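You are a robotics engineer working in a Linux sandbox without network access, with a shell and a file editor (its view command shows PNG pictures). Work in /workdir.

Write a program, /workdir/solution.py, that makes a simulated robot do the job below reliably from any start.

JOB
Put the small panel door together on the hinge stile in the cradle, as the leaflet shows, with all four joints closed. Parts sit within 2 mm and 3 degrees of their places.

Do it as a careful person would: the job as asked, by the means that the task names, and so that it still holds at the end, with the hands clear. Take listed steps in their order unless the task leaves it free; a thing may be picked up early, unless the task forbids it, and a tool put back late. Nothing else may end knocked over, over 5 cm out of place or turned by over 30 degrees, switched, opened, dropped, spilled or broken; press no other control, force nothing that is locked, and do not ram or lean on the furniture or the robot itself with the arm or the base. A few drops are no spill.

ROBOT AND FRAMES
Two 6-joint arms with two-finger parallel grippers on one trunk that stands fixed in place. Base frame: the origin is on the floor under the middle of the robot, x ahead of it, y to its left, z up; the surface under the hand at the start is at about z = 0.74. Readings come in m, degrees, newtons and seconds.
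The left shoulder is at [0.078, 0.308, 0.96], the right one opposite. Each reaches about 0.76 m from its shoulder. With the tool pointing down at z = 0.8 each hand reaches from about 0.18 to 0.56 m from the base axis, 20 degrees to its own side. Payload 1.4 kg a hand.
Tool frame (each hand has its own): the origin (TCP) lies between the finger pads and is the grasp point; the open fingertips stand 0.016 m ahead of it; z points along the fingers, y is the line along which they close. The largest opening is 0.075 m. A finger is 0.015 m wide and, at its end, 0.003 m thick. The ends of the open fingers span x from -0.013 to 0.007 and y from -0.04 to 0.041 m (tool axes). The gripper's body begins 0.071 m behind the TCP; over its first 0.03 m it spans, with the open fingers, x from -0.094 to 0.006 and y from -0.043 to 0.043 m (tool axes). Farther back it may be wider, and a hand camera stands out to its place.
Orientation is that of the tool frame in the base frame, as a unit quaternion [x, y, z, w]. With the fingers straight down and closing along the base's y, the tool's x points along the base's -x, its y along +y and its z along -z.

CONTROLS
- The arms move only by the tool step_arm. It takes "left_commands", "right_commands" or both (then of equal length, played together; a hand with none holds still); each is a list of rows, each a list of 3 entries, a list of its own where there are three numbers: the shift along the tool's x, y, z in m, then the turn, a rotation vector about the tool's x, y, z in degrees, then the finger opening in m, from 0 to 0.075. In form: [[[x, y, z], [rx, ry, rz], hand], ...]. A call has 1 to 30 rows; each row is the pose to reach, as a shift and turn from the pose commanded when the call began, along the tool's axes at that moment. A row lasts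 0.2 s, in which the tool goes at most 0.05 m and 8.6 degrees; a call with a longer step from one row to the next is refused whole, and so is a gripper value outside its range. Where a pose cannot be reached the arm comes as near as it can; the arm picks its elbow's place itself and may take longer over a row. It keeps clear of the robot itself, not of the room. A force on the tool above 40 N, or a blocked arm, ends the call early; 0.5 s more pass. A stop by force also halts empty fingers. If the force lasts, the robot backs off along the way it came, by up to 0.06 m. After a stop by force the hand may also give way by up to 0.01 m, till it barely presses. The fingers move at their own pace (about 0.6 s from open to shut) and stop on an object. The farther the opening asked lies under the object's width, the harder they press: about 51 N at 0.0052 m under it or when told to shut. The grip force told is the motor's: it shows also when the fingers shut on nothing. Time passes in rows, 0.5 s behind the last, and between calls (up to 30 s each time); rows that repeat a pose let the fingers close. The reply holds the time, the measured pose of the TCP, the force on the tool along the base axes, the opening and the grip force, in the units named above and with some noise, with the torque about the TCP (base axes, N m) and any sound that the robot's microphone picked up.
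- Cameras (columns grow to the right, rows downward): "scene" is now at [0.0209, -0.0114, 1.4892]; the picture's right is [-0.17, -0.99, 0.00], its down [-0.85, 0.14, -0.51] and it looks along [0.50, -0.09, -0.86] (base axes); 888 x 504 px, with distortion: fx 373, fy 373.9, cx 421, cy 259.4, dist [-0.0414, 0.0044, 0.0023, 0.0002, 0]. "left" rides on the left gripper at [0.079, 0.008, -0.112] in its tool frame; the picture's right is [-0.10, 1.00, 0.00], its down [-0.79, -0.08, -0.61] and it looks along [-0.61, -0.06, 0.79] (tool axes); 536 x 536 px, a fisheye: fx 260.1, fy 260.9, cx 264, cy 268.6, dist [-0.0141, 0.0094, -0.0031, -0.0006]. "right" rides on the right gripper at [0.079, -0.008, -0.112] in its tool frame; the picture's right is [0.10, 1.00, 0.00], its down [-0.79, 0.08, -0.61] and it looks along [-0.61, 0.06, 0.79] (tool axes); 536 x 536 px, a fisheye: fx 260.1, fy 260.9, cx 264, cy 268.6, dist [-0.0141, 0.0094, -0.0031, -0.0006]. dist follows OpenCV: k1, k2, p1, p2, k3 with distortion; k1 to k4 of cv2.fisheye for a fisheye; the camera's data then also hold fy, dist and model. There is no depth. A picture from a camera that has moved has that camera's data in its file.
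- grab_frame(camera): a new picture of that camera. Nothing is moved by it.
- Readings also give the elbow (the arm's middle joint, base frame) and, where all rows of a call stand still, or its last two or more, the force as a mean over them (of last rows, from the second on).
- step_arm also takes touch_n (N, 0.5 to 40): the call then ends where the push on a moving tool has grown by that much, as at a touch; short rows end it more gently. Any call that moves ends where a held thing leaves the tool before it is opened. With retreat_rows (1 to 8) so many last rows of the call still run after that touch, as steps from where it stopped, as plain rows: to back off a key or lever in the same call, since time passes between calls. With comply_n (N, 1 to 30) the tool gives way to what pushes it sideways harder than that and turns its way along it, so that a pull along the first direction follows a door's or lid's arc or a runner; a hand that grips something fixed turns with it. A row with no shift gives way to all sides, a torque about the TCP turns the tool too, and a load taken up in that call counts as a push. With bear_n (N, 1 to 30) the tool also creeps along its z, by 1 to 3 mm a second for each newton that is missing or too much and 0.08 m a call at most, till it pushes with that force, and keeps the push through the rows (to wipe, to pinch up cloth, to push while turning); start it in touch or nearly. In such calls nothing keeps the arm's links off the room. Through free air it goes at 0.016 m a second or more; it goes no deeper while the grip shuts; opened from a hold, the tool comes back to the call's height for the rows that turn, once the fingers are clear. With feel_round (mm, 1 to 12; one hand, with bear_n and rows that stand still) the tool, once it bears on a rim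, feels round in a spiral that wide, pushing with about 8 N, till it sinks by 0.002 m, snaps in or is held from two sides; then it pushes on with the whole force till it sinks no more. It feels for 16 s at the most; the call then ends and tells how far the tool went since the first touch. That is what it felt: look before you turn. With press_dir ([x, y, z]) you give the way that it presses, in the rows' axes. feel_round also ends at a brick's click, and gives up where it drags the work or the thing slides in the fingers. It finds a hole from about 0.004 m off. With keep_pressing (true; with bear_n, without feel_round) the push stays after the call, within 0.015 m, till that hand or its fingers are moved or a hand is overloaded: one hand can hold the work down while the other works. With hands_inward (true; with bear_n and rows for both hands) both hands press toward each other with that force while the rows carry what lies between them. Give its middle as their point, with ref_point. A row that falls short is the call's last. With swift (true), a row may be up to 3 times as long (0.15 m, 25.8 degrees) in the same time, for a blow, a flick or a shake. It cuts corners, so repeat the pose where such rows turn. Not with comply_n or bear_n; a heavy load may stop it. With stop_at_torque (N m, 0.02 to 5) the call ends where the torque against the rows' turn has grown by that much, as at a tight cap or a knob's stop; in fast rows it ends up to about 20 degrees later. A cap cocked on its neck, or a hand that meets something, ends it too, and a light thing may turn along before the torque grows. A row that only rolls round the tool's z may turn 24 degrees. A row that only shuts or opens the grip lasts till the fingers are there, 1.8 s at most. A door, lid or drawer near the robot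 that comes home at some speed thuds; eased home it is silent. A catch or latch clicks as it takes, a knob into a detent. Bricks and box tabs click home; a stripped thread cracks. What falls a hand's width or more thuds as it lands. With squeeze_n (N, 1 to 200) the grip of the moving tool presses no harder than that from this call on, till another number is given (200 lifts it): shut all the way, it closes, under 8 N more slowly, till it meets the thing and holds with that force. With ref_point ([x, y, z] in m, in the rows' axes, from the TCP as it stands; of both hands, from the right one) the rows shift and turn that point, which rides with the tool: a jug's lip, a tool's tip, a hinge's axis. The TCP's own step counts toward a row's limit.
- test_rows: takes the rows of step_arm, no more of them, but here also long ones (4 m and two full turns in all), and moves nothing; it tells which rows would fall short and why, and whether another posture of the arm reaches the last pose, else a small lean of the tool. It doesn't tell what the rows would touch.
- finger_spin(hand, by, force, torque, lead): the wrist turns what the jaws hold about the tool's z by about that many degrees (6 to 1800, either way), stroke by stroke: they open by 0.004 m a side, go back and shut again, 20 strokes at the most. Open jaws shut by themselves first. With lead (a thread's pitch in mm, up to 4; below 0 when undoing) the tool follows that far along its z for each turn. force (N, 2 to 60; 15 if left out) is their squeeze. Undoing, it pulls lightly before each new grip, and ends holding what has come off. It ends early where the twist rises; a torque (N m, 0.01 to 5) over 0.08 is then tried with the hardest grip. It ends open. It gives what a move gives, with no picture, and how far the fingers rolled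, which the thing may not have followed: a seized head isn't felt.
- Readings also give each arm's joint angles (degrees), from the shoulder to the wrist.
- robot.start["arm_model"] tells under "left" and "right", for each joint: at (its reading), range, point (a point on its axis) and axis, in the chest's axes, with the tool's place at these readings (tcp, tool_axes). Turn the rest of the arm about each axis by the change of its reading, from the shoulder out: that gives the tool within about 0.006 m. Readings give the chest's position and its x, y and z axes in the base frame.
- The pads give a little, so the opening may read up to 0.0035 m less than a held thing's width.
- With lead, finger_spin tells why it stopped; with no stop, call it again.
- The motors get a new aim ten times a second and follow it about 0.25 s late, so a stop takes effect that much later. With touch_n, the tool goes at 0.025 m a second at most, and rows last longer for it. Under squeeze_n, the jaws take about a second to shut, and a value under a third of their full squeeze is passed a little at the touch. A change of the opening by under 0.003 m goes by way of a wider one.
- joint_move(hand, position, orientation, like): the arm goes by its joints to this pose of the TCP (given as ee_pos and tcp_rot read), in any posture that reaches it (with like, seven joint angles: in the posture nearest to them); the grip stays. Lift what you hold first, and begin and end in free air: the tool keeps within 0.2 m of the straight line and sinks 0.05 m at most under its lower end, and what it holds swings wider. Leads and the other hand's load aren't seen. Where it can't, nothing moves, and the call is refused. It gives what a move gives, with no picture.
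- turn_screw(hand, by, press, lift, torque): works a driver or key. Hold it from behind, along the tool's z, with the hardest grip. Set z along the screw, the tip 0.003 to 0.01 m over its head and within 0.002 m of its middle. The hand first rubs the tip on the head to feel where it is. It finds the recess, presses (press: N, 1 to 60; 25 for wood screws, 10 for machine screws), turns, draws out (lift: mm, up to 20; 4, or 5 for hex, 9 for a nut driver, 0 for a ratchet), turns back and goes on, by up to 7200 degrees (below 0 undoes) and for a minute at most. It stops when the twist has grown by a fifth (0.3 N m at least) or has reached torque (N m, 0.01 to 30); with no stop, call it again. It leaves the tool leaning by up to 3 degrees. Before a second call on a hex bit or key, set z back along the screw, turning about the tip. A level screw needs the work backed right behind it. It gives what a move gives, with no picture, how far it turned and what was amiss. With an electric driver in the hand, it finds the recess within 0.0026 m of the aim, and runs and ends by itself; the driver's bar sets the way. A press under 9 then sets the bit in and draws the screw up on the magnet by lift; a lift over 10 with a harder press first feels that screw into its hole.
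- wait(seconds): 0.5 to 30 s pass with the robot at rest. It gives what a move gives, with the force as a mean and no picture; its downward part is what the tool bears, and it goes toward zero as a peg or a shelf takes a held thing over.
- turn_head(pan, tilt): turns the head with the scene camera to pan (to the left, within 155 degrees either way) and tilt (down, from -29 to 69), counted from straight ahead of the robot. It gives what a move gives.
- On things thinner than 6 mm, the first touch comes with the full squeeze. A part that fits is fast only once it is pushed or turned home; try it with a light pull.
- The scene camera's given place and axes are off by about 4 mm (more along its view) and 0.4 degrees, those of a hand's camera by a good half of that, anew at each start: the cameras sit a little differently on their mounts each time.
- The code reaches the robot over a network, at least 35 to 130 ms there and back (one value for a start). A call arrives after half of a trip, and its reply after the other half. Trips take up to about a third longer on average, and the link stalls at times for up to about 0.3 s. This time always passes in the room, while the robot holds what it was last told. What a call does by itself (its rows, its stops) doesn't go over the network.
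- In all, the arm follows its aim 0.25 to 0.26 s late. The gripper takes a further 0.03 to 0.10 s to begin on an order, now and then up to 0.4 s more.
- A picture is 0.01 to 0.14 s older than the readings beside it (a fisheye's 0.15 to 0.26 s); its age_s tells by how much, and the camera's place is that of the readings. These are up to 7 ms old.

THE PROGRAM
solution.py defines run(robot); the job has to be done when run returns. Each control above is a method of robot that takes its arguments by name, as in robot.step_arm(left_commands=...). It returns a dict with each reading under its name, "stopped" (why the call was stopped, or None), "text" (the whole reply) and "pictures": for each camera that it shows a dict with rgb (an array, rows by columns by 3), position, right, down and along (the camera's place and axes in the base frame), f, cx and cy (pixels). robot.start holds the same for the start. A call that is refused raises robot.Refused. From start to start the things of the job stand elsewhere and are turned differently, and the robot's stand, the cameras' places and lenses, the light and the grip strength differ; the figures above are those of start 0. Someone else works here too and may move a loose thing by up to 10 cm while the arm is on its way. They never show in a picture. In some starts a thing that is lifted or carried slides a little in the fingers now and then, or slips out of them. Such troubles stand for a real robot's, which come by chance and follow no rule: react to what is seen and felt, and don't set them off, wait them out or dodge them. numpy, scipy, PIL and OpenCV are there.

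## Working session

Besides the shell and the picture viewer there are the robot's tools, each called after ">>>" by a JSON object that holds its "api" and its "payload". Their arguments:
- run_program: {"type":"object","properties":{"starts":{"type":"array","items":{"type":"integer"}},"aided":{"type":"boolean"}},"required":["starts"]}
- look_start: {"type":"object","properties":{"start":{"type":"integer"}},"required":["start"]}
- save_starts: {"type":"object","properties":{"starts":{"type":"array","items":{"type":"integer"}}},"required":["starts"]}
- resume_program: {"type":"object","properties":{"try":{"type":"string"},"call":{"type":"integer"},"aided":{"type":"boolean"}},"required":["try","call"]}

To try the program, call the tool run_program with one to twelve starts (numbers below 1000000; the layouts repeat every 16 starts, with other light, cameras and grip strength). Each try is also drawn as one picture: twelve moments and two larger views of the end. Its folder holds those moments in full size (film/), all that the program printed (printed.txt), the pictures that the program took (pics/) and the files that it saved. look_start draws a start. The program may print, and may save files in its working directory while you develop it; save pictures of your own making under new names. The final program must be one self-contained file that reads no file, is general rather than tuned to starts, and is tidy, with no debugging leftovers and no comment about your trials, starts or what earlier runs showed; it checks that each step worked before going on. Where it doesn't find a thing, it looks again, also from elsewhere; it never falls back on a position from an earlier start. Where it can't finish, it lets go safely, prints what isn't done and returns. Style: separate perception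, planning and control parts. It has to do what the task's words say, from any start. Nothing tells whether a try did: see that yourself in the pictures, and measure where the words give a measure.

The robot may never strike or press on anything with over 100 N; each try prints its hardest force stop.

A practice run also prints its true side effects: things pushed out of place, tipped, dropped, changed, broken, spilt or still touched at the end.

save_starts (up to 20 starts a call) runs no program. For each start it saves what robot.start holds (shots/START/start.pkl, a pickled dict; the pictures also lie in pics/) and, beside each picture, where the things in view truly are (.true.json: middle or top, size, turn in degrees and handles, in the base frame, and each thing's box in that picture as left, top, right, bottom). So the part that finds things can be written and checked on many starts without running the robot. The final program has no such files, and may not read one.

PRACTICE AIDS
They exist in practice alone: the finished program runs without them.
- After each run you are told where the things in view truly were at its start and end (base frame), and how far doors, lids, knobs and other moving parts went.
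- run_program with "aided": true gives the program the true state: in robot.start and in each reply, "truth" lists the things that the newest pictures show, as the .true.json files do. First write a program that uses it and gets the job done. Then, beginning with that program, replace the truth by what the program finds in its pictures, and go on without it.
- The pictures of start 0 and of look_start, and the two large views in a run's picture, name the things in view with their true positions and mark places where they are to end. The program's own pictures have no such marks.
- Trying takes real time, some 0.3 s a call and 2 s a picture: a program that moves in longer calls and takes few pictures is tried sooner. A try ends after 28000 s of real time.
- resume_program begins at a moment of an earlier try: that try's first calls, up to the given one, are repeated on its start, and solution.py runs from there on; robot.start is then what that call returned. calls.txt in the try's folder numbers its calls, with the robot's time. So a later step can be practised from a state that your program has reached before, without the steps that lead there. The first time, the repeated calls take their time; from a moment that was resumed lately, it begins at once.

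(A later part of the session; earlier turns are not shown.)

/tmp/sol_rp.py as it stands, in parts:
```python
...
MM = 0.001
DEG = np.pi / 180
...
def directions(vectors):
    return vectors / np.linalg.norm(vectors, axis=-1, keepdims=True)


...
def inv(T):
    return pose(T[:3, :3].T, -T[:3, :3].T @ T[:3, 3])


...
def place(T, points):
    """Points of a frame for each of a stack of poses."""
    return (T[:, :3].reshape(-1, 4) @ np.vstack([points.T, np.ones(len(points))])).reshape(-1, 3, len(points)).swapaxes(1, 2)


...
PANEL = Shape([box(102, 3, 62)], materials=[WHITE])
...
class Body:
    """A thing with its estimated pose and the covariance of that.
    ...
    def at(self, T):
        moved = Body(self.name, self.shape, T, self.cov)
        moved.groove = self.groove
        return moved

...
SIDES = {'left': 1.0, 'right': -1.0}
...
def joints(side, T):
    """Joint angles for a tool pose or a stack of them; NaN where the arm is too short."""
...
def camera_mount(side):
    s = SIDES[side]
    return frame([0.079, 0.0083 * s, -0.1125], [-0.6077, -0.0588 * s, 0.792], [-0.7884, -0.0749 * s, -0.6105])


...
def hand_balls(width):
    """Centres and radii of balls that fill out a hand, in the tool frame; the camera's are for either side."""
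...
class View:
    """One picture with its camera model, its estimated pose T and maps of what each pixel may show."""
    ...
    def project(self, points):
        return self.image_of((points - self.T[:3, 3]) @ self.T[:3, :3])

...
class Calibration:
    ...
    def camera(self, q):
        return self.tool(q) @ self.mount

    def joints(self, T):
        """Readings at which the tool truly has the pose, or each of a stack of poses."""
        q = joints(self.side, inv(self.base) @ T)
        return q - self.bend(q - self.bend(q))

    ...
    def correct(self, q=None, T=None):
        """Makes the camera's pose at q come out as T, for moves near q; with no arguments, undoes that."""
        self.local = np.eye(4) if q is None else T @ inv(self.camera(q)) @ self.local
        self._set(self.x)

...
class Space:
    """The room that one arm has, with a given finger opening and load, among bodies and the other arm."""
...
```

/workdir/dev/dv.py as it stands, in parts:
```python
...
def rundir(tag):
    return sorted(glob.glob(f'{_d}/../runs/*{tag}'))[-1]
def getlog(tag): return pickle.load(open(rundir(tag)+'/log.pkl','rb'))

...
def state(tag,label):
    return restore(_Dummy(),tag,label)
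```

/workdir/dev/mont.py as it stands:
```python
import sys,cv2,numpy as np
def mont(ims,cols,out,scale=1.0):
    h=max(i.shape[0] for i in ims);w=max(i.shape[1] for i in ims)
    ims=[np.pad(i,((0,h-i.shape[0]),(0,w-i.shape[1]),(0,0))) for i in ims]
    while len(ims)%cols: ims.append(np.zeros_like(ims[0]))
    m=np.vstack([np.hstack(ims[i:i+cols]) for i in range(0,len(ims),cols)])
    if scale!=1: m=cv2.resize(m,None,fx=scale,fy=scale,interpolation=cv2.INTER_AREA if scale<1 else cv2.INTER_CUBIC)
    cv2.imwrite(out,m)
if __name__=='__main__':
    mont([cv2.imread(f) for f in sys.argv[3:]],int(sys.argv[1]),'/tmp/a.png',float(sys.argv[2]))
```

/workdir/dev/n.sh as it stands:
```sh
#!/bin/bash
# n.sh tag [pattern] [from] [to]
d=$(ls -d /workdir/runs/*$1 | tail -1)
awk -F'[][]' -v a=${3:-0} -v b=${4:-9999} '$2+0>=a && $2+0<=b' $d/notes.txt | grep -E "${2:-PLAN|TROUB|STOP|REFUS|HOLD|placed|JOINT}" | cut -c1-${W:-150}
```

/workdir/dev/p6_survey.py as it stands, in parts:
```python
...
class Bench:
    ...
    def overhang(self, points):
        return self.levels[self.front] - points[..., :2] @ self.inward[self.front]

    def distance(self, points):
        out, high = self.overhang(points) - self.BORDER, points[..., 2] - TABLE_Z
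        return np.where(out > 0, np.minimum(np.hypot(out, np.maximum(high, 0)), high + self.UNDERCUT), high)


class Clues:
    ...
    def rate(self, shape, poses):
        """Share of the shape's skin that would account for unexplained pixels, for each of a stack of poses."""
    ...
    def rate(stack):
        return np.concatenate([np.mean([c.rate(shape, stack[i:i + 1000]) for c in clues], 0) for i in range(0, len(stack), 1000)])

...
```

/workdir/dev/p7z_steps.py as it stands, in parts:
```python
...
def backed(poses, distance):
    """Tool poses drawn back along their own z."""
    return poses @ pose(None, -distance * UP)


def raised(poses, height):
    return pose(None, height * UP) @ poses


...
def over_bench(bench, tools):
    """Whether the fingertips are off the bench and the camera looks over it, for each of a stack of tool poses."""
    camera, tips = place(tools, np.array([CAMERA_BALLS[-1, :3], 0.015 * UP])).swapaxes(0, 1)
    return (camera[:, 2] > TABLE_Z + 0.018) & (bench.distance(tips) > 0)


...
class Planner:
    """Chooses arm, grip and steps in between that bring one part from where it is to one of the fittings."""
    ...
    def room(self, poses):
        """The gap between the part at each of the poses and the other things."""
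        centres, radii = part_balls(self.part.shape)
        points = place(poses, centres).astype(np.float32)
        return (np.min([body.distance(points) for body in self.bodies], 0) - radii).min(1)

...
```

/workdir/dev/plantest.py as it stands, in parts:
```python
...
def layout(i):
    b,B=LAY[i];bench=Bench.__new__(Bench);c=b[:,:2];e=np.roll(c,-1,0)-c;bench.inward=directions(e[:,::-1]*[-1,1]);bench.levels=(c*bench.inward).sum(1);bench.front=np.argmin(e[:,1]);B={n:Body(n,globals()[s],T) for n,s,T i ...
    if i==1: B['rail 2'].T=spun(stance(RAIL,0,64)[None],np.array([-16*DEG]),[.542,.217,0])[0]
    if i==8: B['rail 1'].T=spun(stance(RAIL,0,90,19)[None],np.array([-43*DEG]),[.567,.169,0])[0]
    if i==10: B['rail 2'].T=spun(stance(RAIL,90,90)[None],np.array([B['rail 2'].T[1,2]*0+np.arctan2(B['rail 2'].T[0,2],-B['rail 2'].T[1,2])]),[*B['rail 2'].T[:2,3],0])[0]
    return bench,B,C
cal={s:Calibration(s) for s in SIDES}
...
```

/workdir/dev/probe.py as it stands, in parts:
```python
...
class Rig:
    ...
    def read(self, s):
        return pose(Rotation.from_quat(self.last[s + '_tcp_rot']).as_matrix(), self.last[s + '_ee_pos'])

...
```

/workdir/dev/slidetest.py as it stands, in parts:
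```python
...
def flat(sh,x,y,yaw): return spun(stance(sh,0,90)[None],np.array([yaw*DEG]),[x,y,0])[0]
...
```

```bash
cd /workdir/dev; W=200 ./n.sh 027_start122 'PLAN|TROUBLE|placed|in hand|stock|HOLD|width|discover' 0 | tail -42
```

```text
[140] PLAN rail 2 -1.3 drag l by [ 0. 15. 15.] tilt 43 w0.055
[153] stock panel rest:1.00 panel:1.00 stile:1.00 rail rest:1.00 rail 1:1.00 rail 2:1.00
[153] PLAN rail 2 -1.4 drag l by [-15.  15.   0.] tilt 43 w0.055
[164] TROUBLE the rail 2 is not where it was
[170] stock panel rest:1.00 panel:1.00 stile:1.00 rail rest:1.00 rail 1:1.00 rail 2:0.43
[170] discover rail 2 ([0.98, 0.72, 39.0, 1.78], array([602.2, 158.9, 749.5]), array([ 0., 10.,  0.]))
[176] PLAN rail 2 -1.4 drag l by [-0. 15. 15.] tilt 32 w0.055
[189] stock panel rest:1.00 panel:1.00 stile:1.00 rail rest:1.00 rail 1:1.00 rail 2:1.00
[195] PLAN rail 2 -1.4 drag l by [-30.  15.   0.] tilt 32 w0.055
[208] stock panel rest:1.00 panel:1.00 stile:1.00 rail rest:1.00 rail 1:1.00 rail 2:1.00
[208] PLAN rail 2 -0.8 take l w45/73 at[  0  13 -18] tilt15; fit l x-0.1 z[ 0 10 -3] short 0
[220] width 0.0443
[222] in hand [-0.4  0.2  0.7  0.2 -3.7 -0.3] est-true [-0.6 -1.3  1.7] tilt 94
[258] placed [0.5 0.5 0.5 0.5 0.5 0.5] est-true [ 1.2 -0.6  0.5] tilt 180
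[261] stock panel rest:1.00 panel:1.00 stile:1.00 rail rest:1.00 rail 1:1.00 rail 2:1.00
[261] PLAN rail 1 -0.5 take r w45/73 at[  0 -13  -3] tilt22; fit r x0.1 z[ 0  9 -4] short 0
[276] width 0.0442
[278] in hand [ 0.3 -0.4  0.3  0.5  0.5  0.4] est-true [ 0.6 -0.5 -0.9] tilt 90
[314] placed [-0.1  0.2  0.3 -0.1  0.2  0.3] est-true [0.4 0.5 0.3] tilt 0
[317] stock panel rest:1.00 panel:1.00 stile:1.00 rail rest:1.00 rail 2:1.00 rail 1:1.00
[317] PLAN panel -0.8 take r w6/34 at[-38   0  58] tilt59; fit r x0.0 z[-9  0 -5] short 0
[332] width 0.0055
[334] in hand [-0.5 -0.1  0.1 -1.  -8.9  0.8] est-true [ -2.6 -12.6   2.9] tilt 2
[335] TROUBLE the panel has slipped out of the right hand
[341] stock panel rest:1.00 stile:1.00 rail rest:1.00 rail 2:1.00 rail 1:1.00
[341] discover panel ([0.94, 0.61, 96.0, 1.64], array([ 353.2, -221.2,  743. ]), array([ 0., 10.,  0.]))
[341] TROUBLE found no way to bring the panel to its place
[346] stock panel rest:1.00 stile:1.00 rail rest:1.00 rail 2:1.00 rail 1:1.00 panel:1.00
[354] discover panel ([0.78, 0.52, 357.0, 1.38], array([ 352.8, -220.4,  743.2]), array([ 0. , 10. ,  0.1]))
[354] TROUBLE found no way to bring the panel to its place
[360] stock panel rest:1.00 stile:1.00 rail rest:1.00 rail 2:1.00 rail 1:1.00 panel:1.00
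[368] discover panel ([0.91, 0.52, 363.0, 1.51], array([ 352.7, -221. ,  743.5]), array([ 0., 10.,  0.]))
[368] TROUBLE found no way to bring the panel to its place
[374] stock panel rest:1.00 stile:1.00 rail rest:1.00 rail 2:1.00 rail 1:1.00 panel:1.00
[383] discover panel ([0.89, 0.53, 331.0, 1.5], array([ 352.8, -220.9,  743.6]), array([ 0., 10.,  0.]))
[383] TROUBLE found no way to bring the panel to its place
[389] stock panel rest:1.00 stile:1.00 rail rest:1.00 rail 2:1.00 rail 1:1.00 panel:1.00
[395] discover panel ([0.88, 0.5, 384.0, 1.47], array([ 352.7, -221.4,  743.2]), array([ 0., 10.,  0.]))
[395] TROUBLE found no way to bring the panel to its place
[401] stock panel rest:1.00 stile:1.00 rail rest:1.00 rail 2:1.00 rail 1:1.00 panel:1.00
[410] discover panel ([0.86, 0.49, 357.0, 1.43], array([ 352.7, -221. ,  743.5]), array([ 0., 10.,  0.]))
[410] TROUBLE found no way to bring the panel to its place
```

```bash
cd /workdir/dev; cat v.py; python v.py 027_start140 224 241 244 253 259 264; W=220 ./n.sh 027_start140 'look' 218 266
```

```text
# v.py tag call [call...] -> /tmp/a.jpg of the fit pictures
import cv2,numpy as np,glob,sys
d=sorted(glob.glob('/workdir/runs/*'+sys.argv[1]))[-1]
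a=[cv2.imread(f)[:820] for c in sys.argv[2:] for f in sorted(glob.glob(f'{d}/fit{int(c):03d}_*.jpg'))]
n=min(len(a),2 if len(a) in(2,4) else 3);a+=[a[0]*0]*(-len(a)%n)
im=np.vstack([np.hstack(a[i:i+n]) for i in range(0,len(a),n)]);s=min(1,1400/im.shape[1])
cv2.imwrite('/tmp/a.jpg',cv2.resize(im,None,fx=s,fy=s,interpolation=cv2.INTER_AREA))
[220] look ['r'] ['[-0.3 -0.3  0.6 -0.1 -0.1 -0.1]'] ce:0.58/125 pt:0.76/152 se:0.54/104 rt:0.78/26 r2:0.64/15 r1:0.63/92 pl:0.77/102
[224] look ['r'] ['[ 0.2 -0.4 -1.2 -0.   0.1 -0. ]'] ce:0.64/23 rt:0.83/65 r1:0.59/91 pl:0.17/101
[229] look ['l'] ['[ 0.5 -1.6 -1.8 -0.4  0.2  0.3]'] ce:0.57/185 pt:0.74/35 se:0.84/23 rt:0.77/102 r2:0.73/90 r1:0.57/64 pl:0.40/61
[232] look ['l'] ['[ 0.2 -0.9 -0.6 -0.1 -0.1  0.1]'] ce:0.57/194 pt:0.72/30 se:0.79/23 rt:0.78/102 r2:0.73/92 r1:0.57/64 pl:0.26/46
[235] look ['l'] ['[ 0.1 -1.1 -0.7 -0.1 -0.1  0.1]'] ce:0.56/209 pt:0.71/30 se:0.79/22 rt:0.77/104 r2:0.77/90 r1:0.59/64 pl:0.30/73
[238] look ['l'] ['[ 0.  -1.1 -0.5 -0.  -0.1  0.1]'] ce:0.58/220 pt:0.64/24 se:0.79/21 rt:0.76/106 r2:0.76/91 r1:0.60/64 pl:0.32/85
[244] look ['l'] ['[-0.1 -0.8 -0.4 -0.  -0.1  0. ]'] ce:0.58/220 pt:0.63/21 se:0.80/20 rt:0.78/106 r2:0.76/91 r1:0.57/64 pl:0.29/95
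[253] look ['l', 'r'] ['[-0.  -0.   0.2 -0.   0.1 -0. ]', '[-0.8 -0.2 -0.3 -0.1 -0.1 -0.1]'] ce:0.61/314 pt:0.76/37 se:0.72/52 rt:0.84/18 r2:0.61/211 r1:0.65/154 pl:0.08/284
[255] look ['l', 'r'] ['[ 0.2 -0.7  0.2 -0.  -0.  -0.1]', '[-0.5  0.1 -0.4 -0.1 -0.1 -0.1]'] ce:0.61/314 pt:0.74/29 se:0.71/48 rt:0.83/18 r2:0.62/214 r1:0.65/92 pl:0.10/333
[257] look ['l', 'r'] ['[-0.   0.6  0.5 -0.   0.  -0. ]', '[-0.6 -0.  -0.4 -0.1 -0.1 -0.1]'] ce:0.60/313 pt:0.77/36 se:0.73/52 rt:0.83/18 r2:0.63/209 r1:0.64/154 pl:0.09/278
[259] look ['l', 'r'] ['[-0.1  0.6  0.7 -0.   0.  -0. ]', '[-0.5 -0.1 -0.4 -0.1 -0.1 -0.1]'] ce:0.61/314 pt:0.77/36 se:0.74/52 rt:0.83/18 r2:0.62/208 r1:0.65/154 pl:0.08/279
[264] look ['l'] ['[-1.1 -0.3 -0.4  0.1  0.1 -0. ]'] pt:0.78/37 se:0.73/37 r2:0.68/49 pl:0.16/116
```

View /tmp/a.jpg

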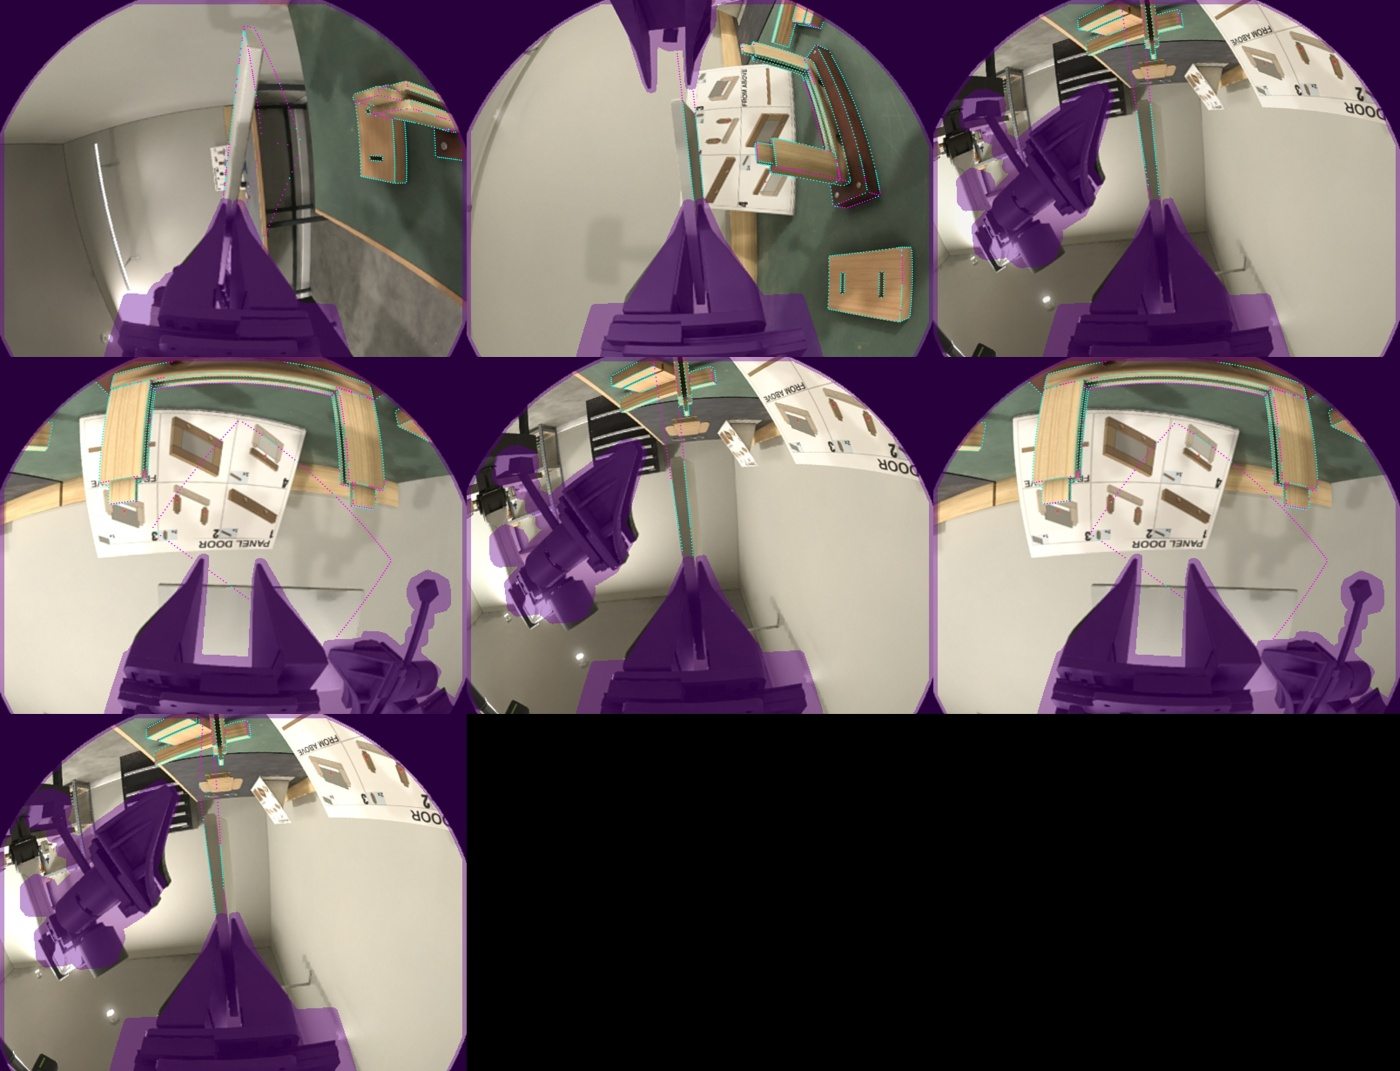

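```bash
cd /workdir/dev; python - <<'E'
from dv import *
L=getlog('027_start122')
for i in range(332,338):
    n,k,r=L[i]
    print(i,n,len(k.get('right_commands',[])),{x:r.get(x) for x in ('time','right_ee_pos','right_grip_width','right_ft_force','stopped')}, r.get('text','')[-300:].split('\n')[-1][:250] if n=='step_arm' else '')
E
python v.py 027_start122 329 334 354; cat p4_vision.py | sed -n '/^class Edges/,$p'
```

```text
332 step_arm 3 {'time': 929.9, 'right_ee_pos': [0.4773, -0.26, 0.8709], 'right_grip_width': 0.0055, 'right_ft_force': [0.6, -0.1, 0.4], 'stopped': None} head pan, tilt: [0.0, 56.0]
333 step_arm 16 {'time': 933.7, 'right_ee_pos': [0.4732, -0.2599, 0.8977], 'right_grip_width': 0.0054, 'right_ft_force': [-0.5, 0.4, -0.8], 'stopped': None} head pan, tilt: [0.0, 56.0]
334 grab_frame 0 {'time': None, 'right_ee_pos': None, 'right_grip_width': None, 'right_ft_force': None, 'stopped': None} 
335 step_arm 25 {'time': 937.7, 'right_ee_pos': [0.3888, -0.2107, 1.0976], 'right_grip_width': 0.0, 'right_ft_force': [0.5, 0.3, 0.5], 'stopped': 'stopped in row 13 (right hand): the held thing left the tool; the commanded pose is now the measured one'} stopped in row 13 (right hand): the held thing left the tool; the commanded pose is now the measured one
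336 joint_move 0 {'time': 938.5, 'right_ee_pos': [0.3888, -0.2107, 1.0976], 'right_grip_width': 0.0, 'right_ft_force': [-0.1, 0.4, 0.0], 'stopped': None} 
337 step_arm 0 {'time': 940.2, 'right_ee_pos': [0.3887, -0.2107, 1.0975], 'right_grip_width': 0.0, 'right_ft_force': [-0.1, 0.0, 0.5], 'stopped': None} head pan, tilt: [0.0, 56.0]
class Edges:
    """The edge points of one body that a view should show, and what is to be expected across each."""

    def __init__(self, view, body, bodies, spacing=4.0, masked=True):
        self.view, self.body = view, body
        shape, R, eye = body.shape, body.T[:3, :3], view.T[:3, 3]
        points = apply(body.T, shape.points)
        sight = eye - points
        sight /= np.linalg.norm(sight, axis=1, keepdims=True)
        n1, n2 = shape.n1 @ R.T, shape.n2 @ R.T
        f1, f2 = (n1 * sight).sum(1), (n2 * sight).sum(1)
        pixels = view.project(points)
        tangent = view.project(points + 1.5 * MM * shape.along @ R.T) - pixels
        pitch = np.linalg.norm(tangent, axis=1) + 1e-6
        stride = 2 ** np.round(np.log2(np.maximum(spacing / pitch, 1))).astype(int)
        keep = (shape.order % stride == 0) & (pitch > 0.25) & np.where(shape.convex, np.maximum(f1, f2), np.minimum(f1, f2)).clip(0).astype(bool)
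        if masked:
            keep &= sample(view.free, pixels) > 0.99
        keep[keep] = view.unhidden((points + 0.15 * MM * (n1 + n2))[keep], bodies)
        self.index = np.flatnonzero(keep)
        self.local, self.pixels, self.material = shape.points[keep], pixels[keep], shape.material[keep]
        self.tangent = tangent[keep] / pitch[keep, None]
        self.normal = self.tangent[:, ::-1] * [1, -1]
        points, n1, n2, convex = points[keep], n1[keep], n2[keep], shape.convex[keep]

        def across(direction):
            return np.sign(((view.project(points + 0.1 * MM * direction) - self.pixels) * self.normal).sum(1))

        self.dark = across(shape.dark[keep] @ R.T) * shape.dark[keep].any(1)
        outline = ~convex | (np.minimum(f1, f2)[keep] <= 0.03)
        self.outward = across(np.where(convex[:, None], n1 + n2, -n1)) * outline * (self.dark == 0)
        self.grazing = np.minimum(np.abs(f1), np.abs(f2))[keep]

    def __len__(self):
        return len(self.local)

    def measure(self, reach):
        """Finds, within reach pixels across each edge point, the strongest steps of colour."""
        view = self.view
        offsets = np.arange(-reach - 2, reach + 2.01, 0.5)
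        across = self.pixels[:, None] + offsets[:, None] * self.normal[:, None]
        strip = across[:, :, None] + np.array([-1.4, 0, 1.4])[:, None] * self.tangent[:, None, None]
        colour = sample(view.colour, strip).mean(2)
        step = colour[:, 3:-1] - colour[:, 1:-3] + 0.6 * (colour[:, 4:] - colour[:, :-4])
        size = np.sqrt((step ** 2) @ np.array([1, 2.5, 1.5], np.float32))
        peak = (size[:, 1:-1] > size[:, :-2]) & (size[:, 1:-1] >= size[:, 2:])
        bend = np.minimum(size[:, :-2] - 2 * size[:, 1:-1] + size[:, 2:], -1e-6)
        place = offsets[3:-3] + 0.25 * np.clip((size[:, :-2] - size[:, 2:]) / bend, -1, 1)
        contrast = size[:, 1:-1] / (colour[:, 3:-3, 0] + 30)
        strength = contrast ** 2 / (contrast ** 2 + 0.2 ** 2)
        kind = np.take_along_axis(sample(view.maps, across), self.material[:, None, None], 2)[..., 0]
        leaving = (kind[:, :-6] - kind[:, 6:]) * self.outward[:, None]
        leaving = np.where(self.material[:, None] == WHITE, np.maximum(leaving, 0), leaving)
        inner = np.where(self.outward[:, None] > 0, kind[:, :-6], kind[:, 6:])
        factor = np.where(self.outward[:, None] != 0, np.clip(0.15 + 0.35 * inner + 0.5 * leaving, 0.02, 1),
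                          0.1 + 0.4 * np.minimum(kind[:, :-6], kind[:, 6:]))
        darker = -step[:, 1:-1, 0] * self.dark[:, None]
        factor = np.where(self.dark[:, None] != 0, np.where(darker > 0, 0.9, 0.02), factor)
        self.strength = strength * factor * peak * (sample(view.free, across[:, 3:-3]) > 0.99)
        best = np.argsort(-self.strength, axis=1)[:, :4]
        self.strength, self.place = np.take_along_axis(self.strength, best, 1), np.take_along_axis(place, best, 1)

    def residuals(self, width):
        """Distance to the likeliest step across each point, and how far it can be trusted."""
        points = apply(self.body.T, self.local)
        gap = self.place - ((self.view.project(points) - self.pixels) * self.normal).sum(1)[:, None]
        weight = self.strength * np.exp(-0.5 * (gap / width) ** 2)
        best = weight.argmax(1)[:, None]
        return points, np.take_along_axis(gap, best, 1)[:, 0], np.take_along_axis(weight, best, 1)[:, 0]

    def gradient(self, points):
        """Pixels across the edge per metre that a point moves along the base axes."""
        here = self.view.project(points)
        return np.stack([((self.view.project(points + 1e-5 * e) - here) * self.normal).sum(1) for e in np.eye(3)], 1) / 1e-5

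    def support(self):
        """Mean agreement of the outline and the slot rims with the picture, from 0 to 1."""
        telling = (self.outward != 0) | (self.dark != 0)
        return float(self.residuals(0.8)[2][telling].mean()) if telling.any() else 0.0


class Fit:
    """Adjusts the poses of bodies and views together until the bodies' edges match the pictures."""

    def __init__(self, views, bodies, others=()):
        self.views, self.bodies, self.all = list(views), list(bodies), list(bodies) + list(others)
        self.nodes, self.priors, self.edges = [], [], []

    def loosen(self, node, cov, T=None, base=None):
        """Lets a pose vary about T, which is given in the frame of base if there is one."""
        if node not in self.nodes:
            self.nodes.append(node)
        if T is None:
            T = node.T.copy() if base is None else inv(base.T) @ node.T
        self.priors.append((node, base, T, np.linalg.inv(cov)))
        return self

    def _columns(self, node):
        start = 6 * self.nodes.index(node)
        return slice(start, start + 6)

    def _step(self, width):
        n = 6 * len(self.nodes)
        H, g = np.zeros((n, n)), np.zeros(n)
        for edges in self.edges:
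            points, gap, weight = edges.residuals(width)
            slope = edges.gradient(points)
            J = np.zeros((len(points), n))
            for node, sign in ((edges.body, 1), (edges.view, -1)):
                if node in self.nodes:
                    J[:, self._columns(node)] = sign * np.hstack([slope, np.cross(points - node.T[:3, 3], slope)])
            weighted = J.T * weight / max(width, 0.8) ** 2
            H += weighted @ J
            g += weighted @ gap
        self.seen = H.copy()
        self.strain = 0.0
        for node, base, T, information in self.priors:
            error = difference(T if base is None else base.T @ T, node.T)
            J = np.zeros((6, n))
            J[:, self._columns(node)] = np.eye(6)
            if base in self.nodes:
                lever = skew(node.T[:3, 3] - base.T[:3, 3])
                J[:, self._columns(base)] = -np.block([[np.eye(3), -lever], [np.zeros((3, 3)), np.eye(3)]])
            H += J.T @ information @ J
            g += J.T @ information @ error
            self.strain += error @ information @ error
        self.cov = np.linalg.inv(H)
        for node, d in zip(self.nodes, (self.cov @ g).reshape(-1, 6)):
            node.T = nudged(node.T, d)

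    def solve(self, widths=(3, 2, 1.2, 0.8)):
        for width in widths:
            self.edges = [e for v in self.views for b in self.bodies if len(e := Edges(v, b, self.all))]
            for edges in self.edges:
                edges.measure(np.ceil(2.5 * width))
            for _ in range(4):
                self._step(width)
        return self

    def support(self, body=None, view=None):
        """Agreement with the pictures, from 0 to 1, and the number of edge points it rests on."""
        chosen = [e for e in self.edges if body in (None, e.body) and view in (None, e.view)]
        counts = [np.count_nonzero((e.outward != 0) | (e.dark != 0)) for e in chosen]
        return sum(e.support() * n for e, n in zip(chosen, counts)) / max(sum(counts), 1), sum(counts)

    def worth(self):
        """How much of the pictures is explained, less what that strains the expectations."""
        support, count = self.support()
        return support * count - 0.3 * self.strain

    def weakest(self, body):
        """The least agreement with any picture that shows enough of the body; the panel's pale edges count for more."""
        supports = [support for support, count in (self.support(body, view) for view in self.views) if count > 25]
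        return float(min(supports, default=1.0)) * (1.6 if body.shape is PANEL else 1)

    def covariance(self, node):
        return self.cov[self._columns(node), self._columns(node)]


def search(node, cov, views, bodies, others=(), keep=3, seed=0):
    """Coarse poses for one view or one body, drawn from cov, at which the bodies' colours match the pictures best."""
    random, origin = np.random.default_rng(seed), node.T[:3, 3]
    root, sets = np.linalg.cholesky(cov), []
    for view, body in itertools.product(views, bodies):
        edges = Edges(view, body, [*bodies, *others], spacing=7.0, masked=False)
        rim = edges.outward != 0
        if rim.any():
            sets.append((view, apply(body.T, edges.local[rim]), (edges.normal * edges.outward[:, None])[rim], edges.material[rim]))
    if not sets:
        return [node.T.copy()]
    blurred = {}

    def score(draws, blur):
        d = draws @ root.T
        moves = np.tile(np.eye(4), (len(d), 1, 1))
        moves[:, :3, :3] = Rotation.from_rotvec(d[:, 3:]).as_matrix()
        moves[:, :3, 3] = origin + d[:, :3] - moves[:, :3, :3] @ origin
        if node in views:
            moves = np.linalg.inv(moves)
        total = -0.15 * (draws ** 2).sum(1)
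        for view, points, outward, material in sets:
            pixels = view.image_of(place(inv(view.T) @ moves, points).astype(np.float32))
            if (view, blur) not in blurred:
                blurred[view, blur] = cv2.GaussianBlur(np.dstack([(view.maps - 0.4) * view.free[..., None], view.light]), (0, 0), blur)
            inner, outer = (sample(blurred[view, blur], pixels + np.float32(s * blur * outward)) for s in (-1.2, 1.2))
            fits = (inner - 0.8 * outer)[:, np.arange(len(points)), material]
            if (material == WHITE).all():
                fits = np.maximum(fits, inner[..., WHITE] * 1.8 * np.tanh(6 * np.abs(inner - outer)[..., 3]) * sample(view.free, pixels))
            total = total + fits.sum(1)
        return total

    draws = np.vstack([np.zeros(6), random.normal(size=(900, 6)) * random.uniform(0.4, 1.3, (900, 1))])
    for blur, scale, survivors in ((5.0, 0.35, 16), (3.0, 0.2, 12), (3.0, 0.1, 10), (1.6, 0.06, 10), (1.6, 0.03, 10)):
        best = draws[np.argsort(-score(draws, blur))[:survivors]]
        draws = np.vstack([best, np.repeat(best, 25, 0) + scale * random.normal(size=(25 * survivors, 6))])
    found = []
    for draw in draws[np.argsort(-score(draws, 1.6))[:60]]:
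        if len(found) < keep and all(np.linalg.norm(draw - other) > 0.3 for other in found):
            found.append(draw)
    return [nudged(node.T, root @ draw) for draw in found]


def align(node, cov, views, bodies, others, mean=None):
    """Moves a view or a body to the best fit that starts from its own pose or a searched one. Returns that fit's worth."""
    def fitted(start):
        node.T = start
        fit = Fit(views, bodies, others).loosen(node, cov, expected if mean is None else mean).solve((3, 1.5))
        return fit.worth(), node.T, fit.support()[0]

    expected = node.T
    trials = [fitted(expected)]
    if trials[0][2] < 0.5 or np.trace(cov[:3, :3]) > (9 * MM) ** 2:
        node.T = expected
        trials += [fitted(start) for start in search(node, cov, views, bodies, others, keep=2)]
    worth, node.T, _ = max(trials, key=lambda trial: trial[0])
    return worth
```

View /workdir/runs/027_start122/film.png

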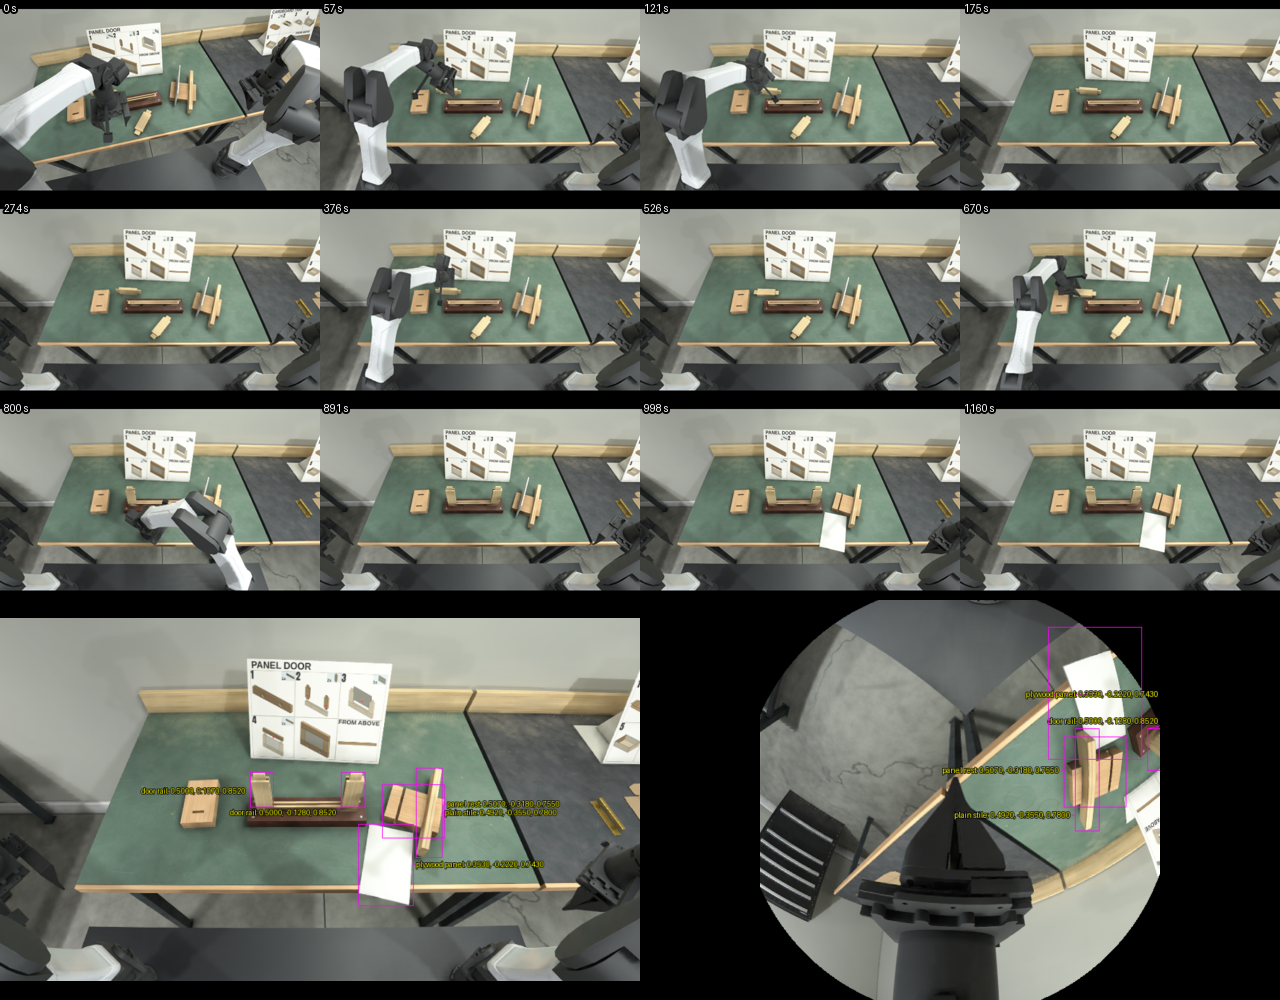

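```bash
cd /workdir/dev; cat slidetest.py slips.py; grep -h "slipped" /workdir/runs/0[12]*/notes.txt /dev/null | wc -l; grep "slipped" /workdir/runs/0[12]*/notes.txt | sed 's/.*runs.//; s/.notes.txt:/ /; s/TROUBLE the //; s/has slipped out of the//' ; ls /workdir/runs | wc -l; cat p5_calib.py
```

```text
from plantest import *
def sim(i,n,T=None,seated=(),steps=6):
    bench,B,C=layout(i);F=[Seat.in_door(RAIL,C,e) for e in (-1,1)]
    for m,e in seated: B[m].T=F[e].home
    F=[f for e,f in enumerate(F) if e not in [x[1] for x in seated]] if n[0]=='r' else [Seat.in_door(B[n].shape,C)]
    if n=='stile': B['panel'].T=Seat.in_door(PANEL,C).home
    if T is not None: B[n].T=T
    print('==',i,n,B[n].T[:2,3])
    for k in range(steps):
        t=time.time();p=Planner(cal,bench,[b for b in B.values() if b is not B[n]],B[n],F).plan();print('   ',say(p,B[n],C),round(time.time()-t),'s',flush=True)
        if not p.steps: break
        s=p.steps[-1]
        if s[0]=='drag': B[n].T=blend(B[n].T,s[2][-1]@inv(s[2][0])@B[n].T,.92)
        elif len(s[2].goals)==1: B[n].T=s[3]
        else: break
def flat(sh,x,y,yaw): return spun(stance(sh,0,90)[None],np.array([yaw*DEG]),[x,y,0])[0]
if __name__=='__main__':
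    for i in (0,4,7):
        B=layout(i)[1];sim(i,max(('rail 1','rail 2'),key=lambda n:B[n].T[0,3]))
    sim(1,'rail 2',flat(RAIL,.626,.032,-5),[('rail 1',1)])
    both=[('rail 1',1),('rail 2',0)]
    sim(13,'panel',flat(PANEL,.39,-.05,20),both);sim(3,'panel',flat(PANEL,.42,-.1,70),both)
from dv import *
for d in sorted(glob.glob("../runs/0[1-9][0-9]_*/notes.txt")):
    d=d.replace("notes.txt","log.pkl")
    if int(d.split('/')[2][:3])<int(sys.argv[1]): continue
    txt=open(d.replace('log.pkl','notes.txt')).read()
    if 'left the tool' not in txt and 'slipped' not in txt: continue
    L=pickle.load(open(d,'rb'))
    for i,(n,k,r) in enumerate(L):
        if r.get('stopped') and 'left the tool' in r['stopped']:
            s='left' if 'left_commands' in k else 'right'
            j=i
            while not(L[j][0]=='step_arm' and s+'_commands' in L[j][1] and L[j][1][s+'_commands'][0][2]>0): j-=1
            while not(L[j][0]=='step_arm' and s+'_commands' in L[j][1] and L[j][1][s+'_commands'][0][2]==0): j+=1
            g=L[j][2];print(d.split('/')[2],i,'gripped at',j,'w',g[s+'_grip_width'],'F',g[s+'_grip_force'],'dt',round(r['time']-g['time'],1),'move',(np.array(r[s+'_ee_pos'])-g[s+'_ee_pos'])*1e3,r.get('sound',''))
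18
015_start29 [144] panel  right hand
016_start49 [77] rail 1  left hand
016_start49 [271] rail 2  left hand
016_start53 [117] rail 1  left hand
016_start53 [185] panel  right hand
016_start54 [66] rail 2  left hand
017_start56 [162] rail 2  left hand
017_start58 [222] rail 1  right hand
019_start70 [114] rail 1  left hand
019_start71 [116] rail 1  left hand
023_start79 [68] rail 1  left hand
023_start79 [171] rail 2  left hand
023_start79 [246] panel  right hand
023_start88 [343] stile  right hand
023_start88 [715] stile  right hand
023_start88 [1014] stile  right hand
027_start121 [128] rail 1  left hand
027_start122 [335] panel  right hand
90
# ======================================================================================================
# Perception: where the hands truly are
# ======================================================================================================

class Calibration:
    """Kalman estimate of how an arm differs from its readings: its base, its joints' zeros and sag, its camera's seat."""

    SIGMA = np.concatenate([np.full(3, 9 * MM), np.full(2, 0.9 * DEG), np.array([1, 1.2, 1.2, 2.5, 2.2, 2.2]) * DEG,
                            np.array([.5, .5, .5, .5, .4, .4]) * DEG, np.full(3, 1.6 * MM), np.full(3, 0.25 * DEG)])
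    PLAY = np.array([0.3, 0.15, 0.15, 0.3, 0.35, 0.35]) * DEG

    def __init__(self, side):
        self.side, self.P, self.postures = side, np.diag(self.SIGMA ** 2), []
        self.local = np.eye(4)
        self._set(np.zeros(len(self.SIGMA)))

    def _set(self, x):
        self.x = x
        foot = np.array([.06, .3 * SIDES[self.side], .9])
        self.base = self.local @ shifted(turned(np.eye(4), [x[3], x[4], 0], foot), x[:3])
        self.mount = nudged(camera_mount(self.side), x[17:23])

    def bend(self, q):
        """True joint angles less those read."""
        pitch, swing = q[..., 1:4].sum(-1), q[..., 4] - np.pi / 2
        reach = np.sin(pitch) * (1 + np.cos(swing)) / 2
        load = np.stack([np.sin(q[..., 1]), np.sin(q[..., 1] + q[..., 2] - FOREARM_SET), reach, np.tanh(6 * reach),
                         np.tanh(4 * np.sin(swing) * np.cos(pitch)), np.tanh(4 * np.sin(pitch) * np.sin(q[..., 5]))], -1)
        return self.x[5:11] + (load * self.x[11:17]) @ np.eye(6)[[1, 2, 3, 3, 4, 5]]

    def tool(self, q):
        return self.base @ forward(self.side, q + self.bend(q))

    def camera(self, q):
        return self.tool(q) @ self.mount

    def joints(self, T):
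        """Readings at which the tool truly has the pose, or each of a stack of poses."""
        q = joints(self.side, inv(self.base) @ T)
        return q - self.bend(q - self.bend(q))

    def slack(self, q):
        """Degrees left to the joints' limits, both as read and as they truly stand."""
        return np.minimum(slack(q), slack(q + self.bend(q)) + 1)

    def room(self, T):
        return self.slack(self.joints(T))

    def _sensitivity(self, q):
        x, here, columns = self.x, self.camera(q), []
        for step in np.eye(len(x)) * 1e-5:
            self._set(x + step)
            columns.append(difference(self.camera(q), here) / 1e-5)
        self._set(x)
        return np.array(columns).T

    def doubt(self, q):
        """Covariance of the camera's predicted pose."""
        H, J = self._sensitivity(q), jacobian(self.side, q, self.camera(q)[:3, 3])
        return H @ self.P @ H.T + (J * self.PLAY ** 2) @ J.T + spread(1.0, 0.12)

    def correct(self, q=None, T=None):
        """Makes the camera's pose at q come out as T, for moves near q; with no arguments, undoes that."""
        self.local = np.eye(4) if q is None else T @ inv(self.camera(q)) @ self.local
        self._set(self.x)

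    def learn(self, q, T, cov):
        """Takes in a camera pose that was fitted with doubt(q) as its prior, once for each posture."""
        self.correct()
        if all(np.abs(q - seen).max() > 8 * DEG for seen in self.postures):
            self.postures.append(q)
            prior = self.doubt(q)
            gain = self.P @ self._sensitivity(q).T @ np.linalg.inv(prior)
            self._set(self.x + gain @ difference(T, self.camera(q)))
            self.P = self.P - gain @ (prior - cov) @ gain.T
        self.correct(q, T)
```

```bash
cd /workdir/dev; cat > flatmap.py <<'E'
from slidetest import *
bench,B,C=layout(10);print('front x at y',[round(float(bench.overhang(np.array([0,y,0.]))),3) for y in (-.4,0,.4)])
for lean in map(float,sys.argv[1:]):
  print('lean',lean)
  for yaw in (0,30,60,90,120,150):
    row=[]
    P=Planner(cal,bench,[],Body('panel',PANEL,flat(PANEL,.3,0,yaw)),[])
    up,poses=P.part.T[2,:3],P.grips.poses.copy()
    ln=np.maximum(lean*DEG+np.arcsin(poses[:,:3,2]@up),0)
    poses[:,:3,:3]=Rotation.from_rotvec(directions(np.cross(up,poses[:,:3,2]))*ln[:,None]).as_matrix()@poses[:,:3,:3]
    w=.034 if lean<20 else .05
    c,r=hand_balls(w);ok=(P.part.at(np.eye(4)).distance(place(poses,c))-r).min(1)>4*MM
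    poses=poses[ok]
    for y in np.arange(-.5,.51,.1):
        x0=float(bench.overhang(np.array([0,y,0.])));T=flat(PANEL,x0+.02,y,yaw)
        tools=T@poses;best=[]
        for s in SIDES:
            k=over_bench(bench,tools);t=tools[k];t=t[cal[s].room(t)>2];t=t[cal[s].room(backed(t,.04))>1];t=t[cal[s].room(raised(t,.07))>1]
            g=Space(cal[s],bench,[],w).rate(t)[2] if len(t) else np.zeros(0);best.append((g>2*MM).sum())
        row.append('%3d/%-3d'%tuple(best))
    print('%4d'%yaw,ok.sum(),' '.join(row))
E
python flatmap.py 17 30 45
```

```text
front x at y [0.294, 0.296, 0.299]
lean 17.0
   0 3980   0/66    0/2     0/0     0/0     0/0     0/0     0/0     0/0     0/0     2/0    63/0  
  30 3980   0/96    0/15    0/0     0/0     0/0     0/0     0/0     0/0     0/0     0/0    55/0  
  60 3980   0/53    0/8     0/0     0/0     0/0     0/0     0/0     0/0     0/0     0/0    22/0  
  90 3980   0/8     0/6     0/0     0/0     0/0     0/0     0/0     0/0     0/0     6/0    24/0  
 120 3980   0/21    0/0     0/0     0/0     0/0     0/0     0/0     0/0     0/0     8/0    55/0  
 150 3980   0/54    0/0     0/0     0/0     0/0     0/0     0/0     0/0     0/0    16/0   100/0  
lean 30.0
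   0 4144   0/94    0/20    0/0     0/0     0/0     0/0     0/0     0/0     0/0    24/0    89/0  
  30 4144   0/148   0/33    0/0     0/0     0/0     0/0     0/0     0/0     0/0     3/0   106/0  
  60 4144   0/78    0/36    0/0     0/0     0/0     0/0     0/0     0/0     0/0     0/0    25/0  
  90 4144   0/32    0/9     0/0     0/0     0/0     0/0     0/0     0/0     0/0     9/0    31/0  
 120 4144   0/26    0/0     0/0     0/0     0/0     0/0     0/0     0/0     0/0    36/0    76/0  
 150 4144   0/111   0/1     0/0     0/0     0/0     0/0     0/0     0/0     0/0    35/0   144/0  
lean 45.0
   0 28   0/0     0/2     0/0     0/0     0/0     0/0     0/0     0/0     0/0     2/0     0/0  
  30 28   0/8     0/0     0/0     0/0     0/0     0/0     0/0     0/0     0/0     0/0     2/0  
  60 28   0/0     0/4     0/0     0/0     0/0     0/0     0/0     0/0     0/0     0/0     0/0  
  90 28   0/0     0/0     0/0     0/0     0/0     0/0     0/0     0/0     0/0     0/0     0/0  
 120 28   0/0     0/0     0/0     0/0     0/0     0/0     0/0     0/0     0/0     4/0     0/0  
 150 28   0/2     0/0     0/0     0/0     0/0     0/0     0/0     0/0     0/0     0/0     8/0  
```

```bash
cd /workdir/dev; cat > /tmp/edge.py <<'E'
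from dv import *
L=getlog('027_start122');job=state('027_start122',sorted([f[f.rfind('state_')+6:-4] for f in glob.glob(rundir('027_start122')+'/state_done*')],key=lambda s:int(s[4:]))[-1])
b=job.sight.bench;ims=[]
for i,(n,k,r) in enumerate(L):
    if i>340 and n=='grab_frame' and k['camera']!='scene' and len(ims)<4:
        c=k['camera'];v=View(r['pictures'][c]);q=joints(c,v.read@inv(camera_mount(c)));job.arms[c].calibration.correct();v.T=job.arms[c].calibration.camera(q)
        print(i,c,v.T[:3,3],v.T[:3,2])
        im=cv2.resize(r['pictures'][c]['rgb'][...,::-1],None,fx=1.3,fy=1.3)
        for dx,dz,col in ((0,0,(0,0,255)),(-.028,0,(255,0,0)),(0,-.03,(0,255,255))):
            for y in np.arange(-.5,.3,.01):
                p=v.project(np.array([[float(b.overhang(np.array([0,y,0.])))+dx,y,.74+dz]]))[0]*1.3
                if np.isfinite(p).all() and np.abs(p).max()<2000: cv2.circle(im,tuple(p.astype(int)),1,col,-1)
        ims.append(im)
cv2.imwrite('/tmp/a.jpg',np.vstack([np.hstack(ims[:2]),np.hstack(ims[2:4])]))
E
PYTHONPATH=. python /tmp/edge.py
```

```text
Traceback (most recent call last):
  File "/tmp/edge.py", line 1, in <module>
    from dv import *
  File "/workdir/dev/dv.py", line 3, in <module>
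    for _f in sorted(glob.glob(_d+'/p[0-9]*_*.py')): exec(compile(open(_f).read(),_f,'exec'))
                                                     ~~~~^^^^^^^^^^^^^^^^^^^^^^^^^^^^^^^^^^^^
  File "/workdir/dev/p1_geo.py", line 7, in <module>
    import cv2
ModuleNotFoundError: No module named 'cv2'
```

View /tmp/a.jpg

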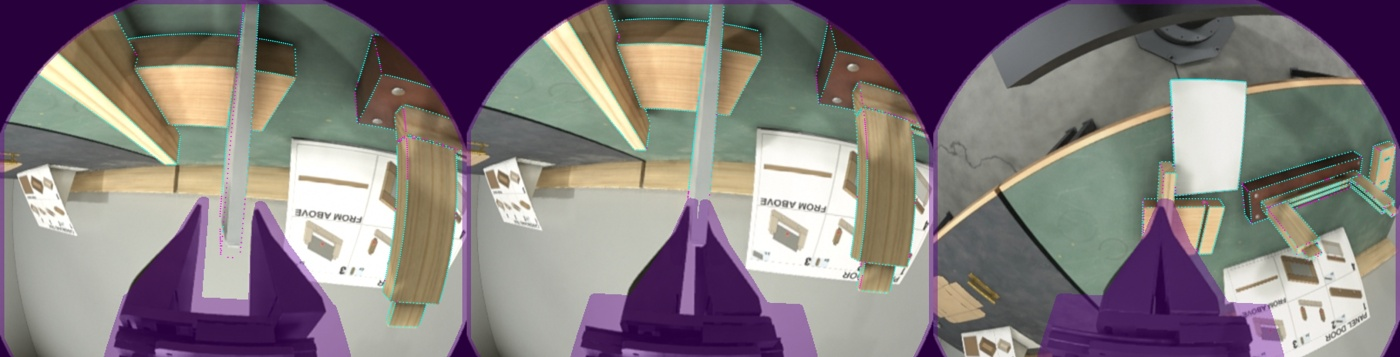

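```bash
cd /workdir/dev; cp /tmp/edge.py edge.py; python edge.py
```

```text
349 left [0.31 0.03 0.84] [ 0.05 -0.99  0.1 ]
354 right [ 0.22 -0.31  1.1 ] [ 0.64 -0.1  -0.76]
363 left [ 0.26 -0.05  0.95] [ 0.22 -0.92 -0.32]
368 right [ 0.33 -0.31  1.02] [-0.02  0.75 -0.66]
```

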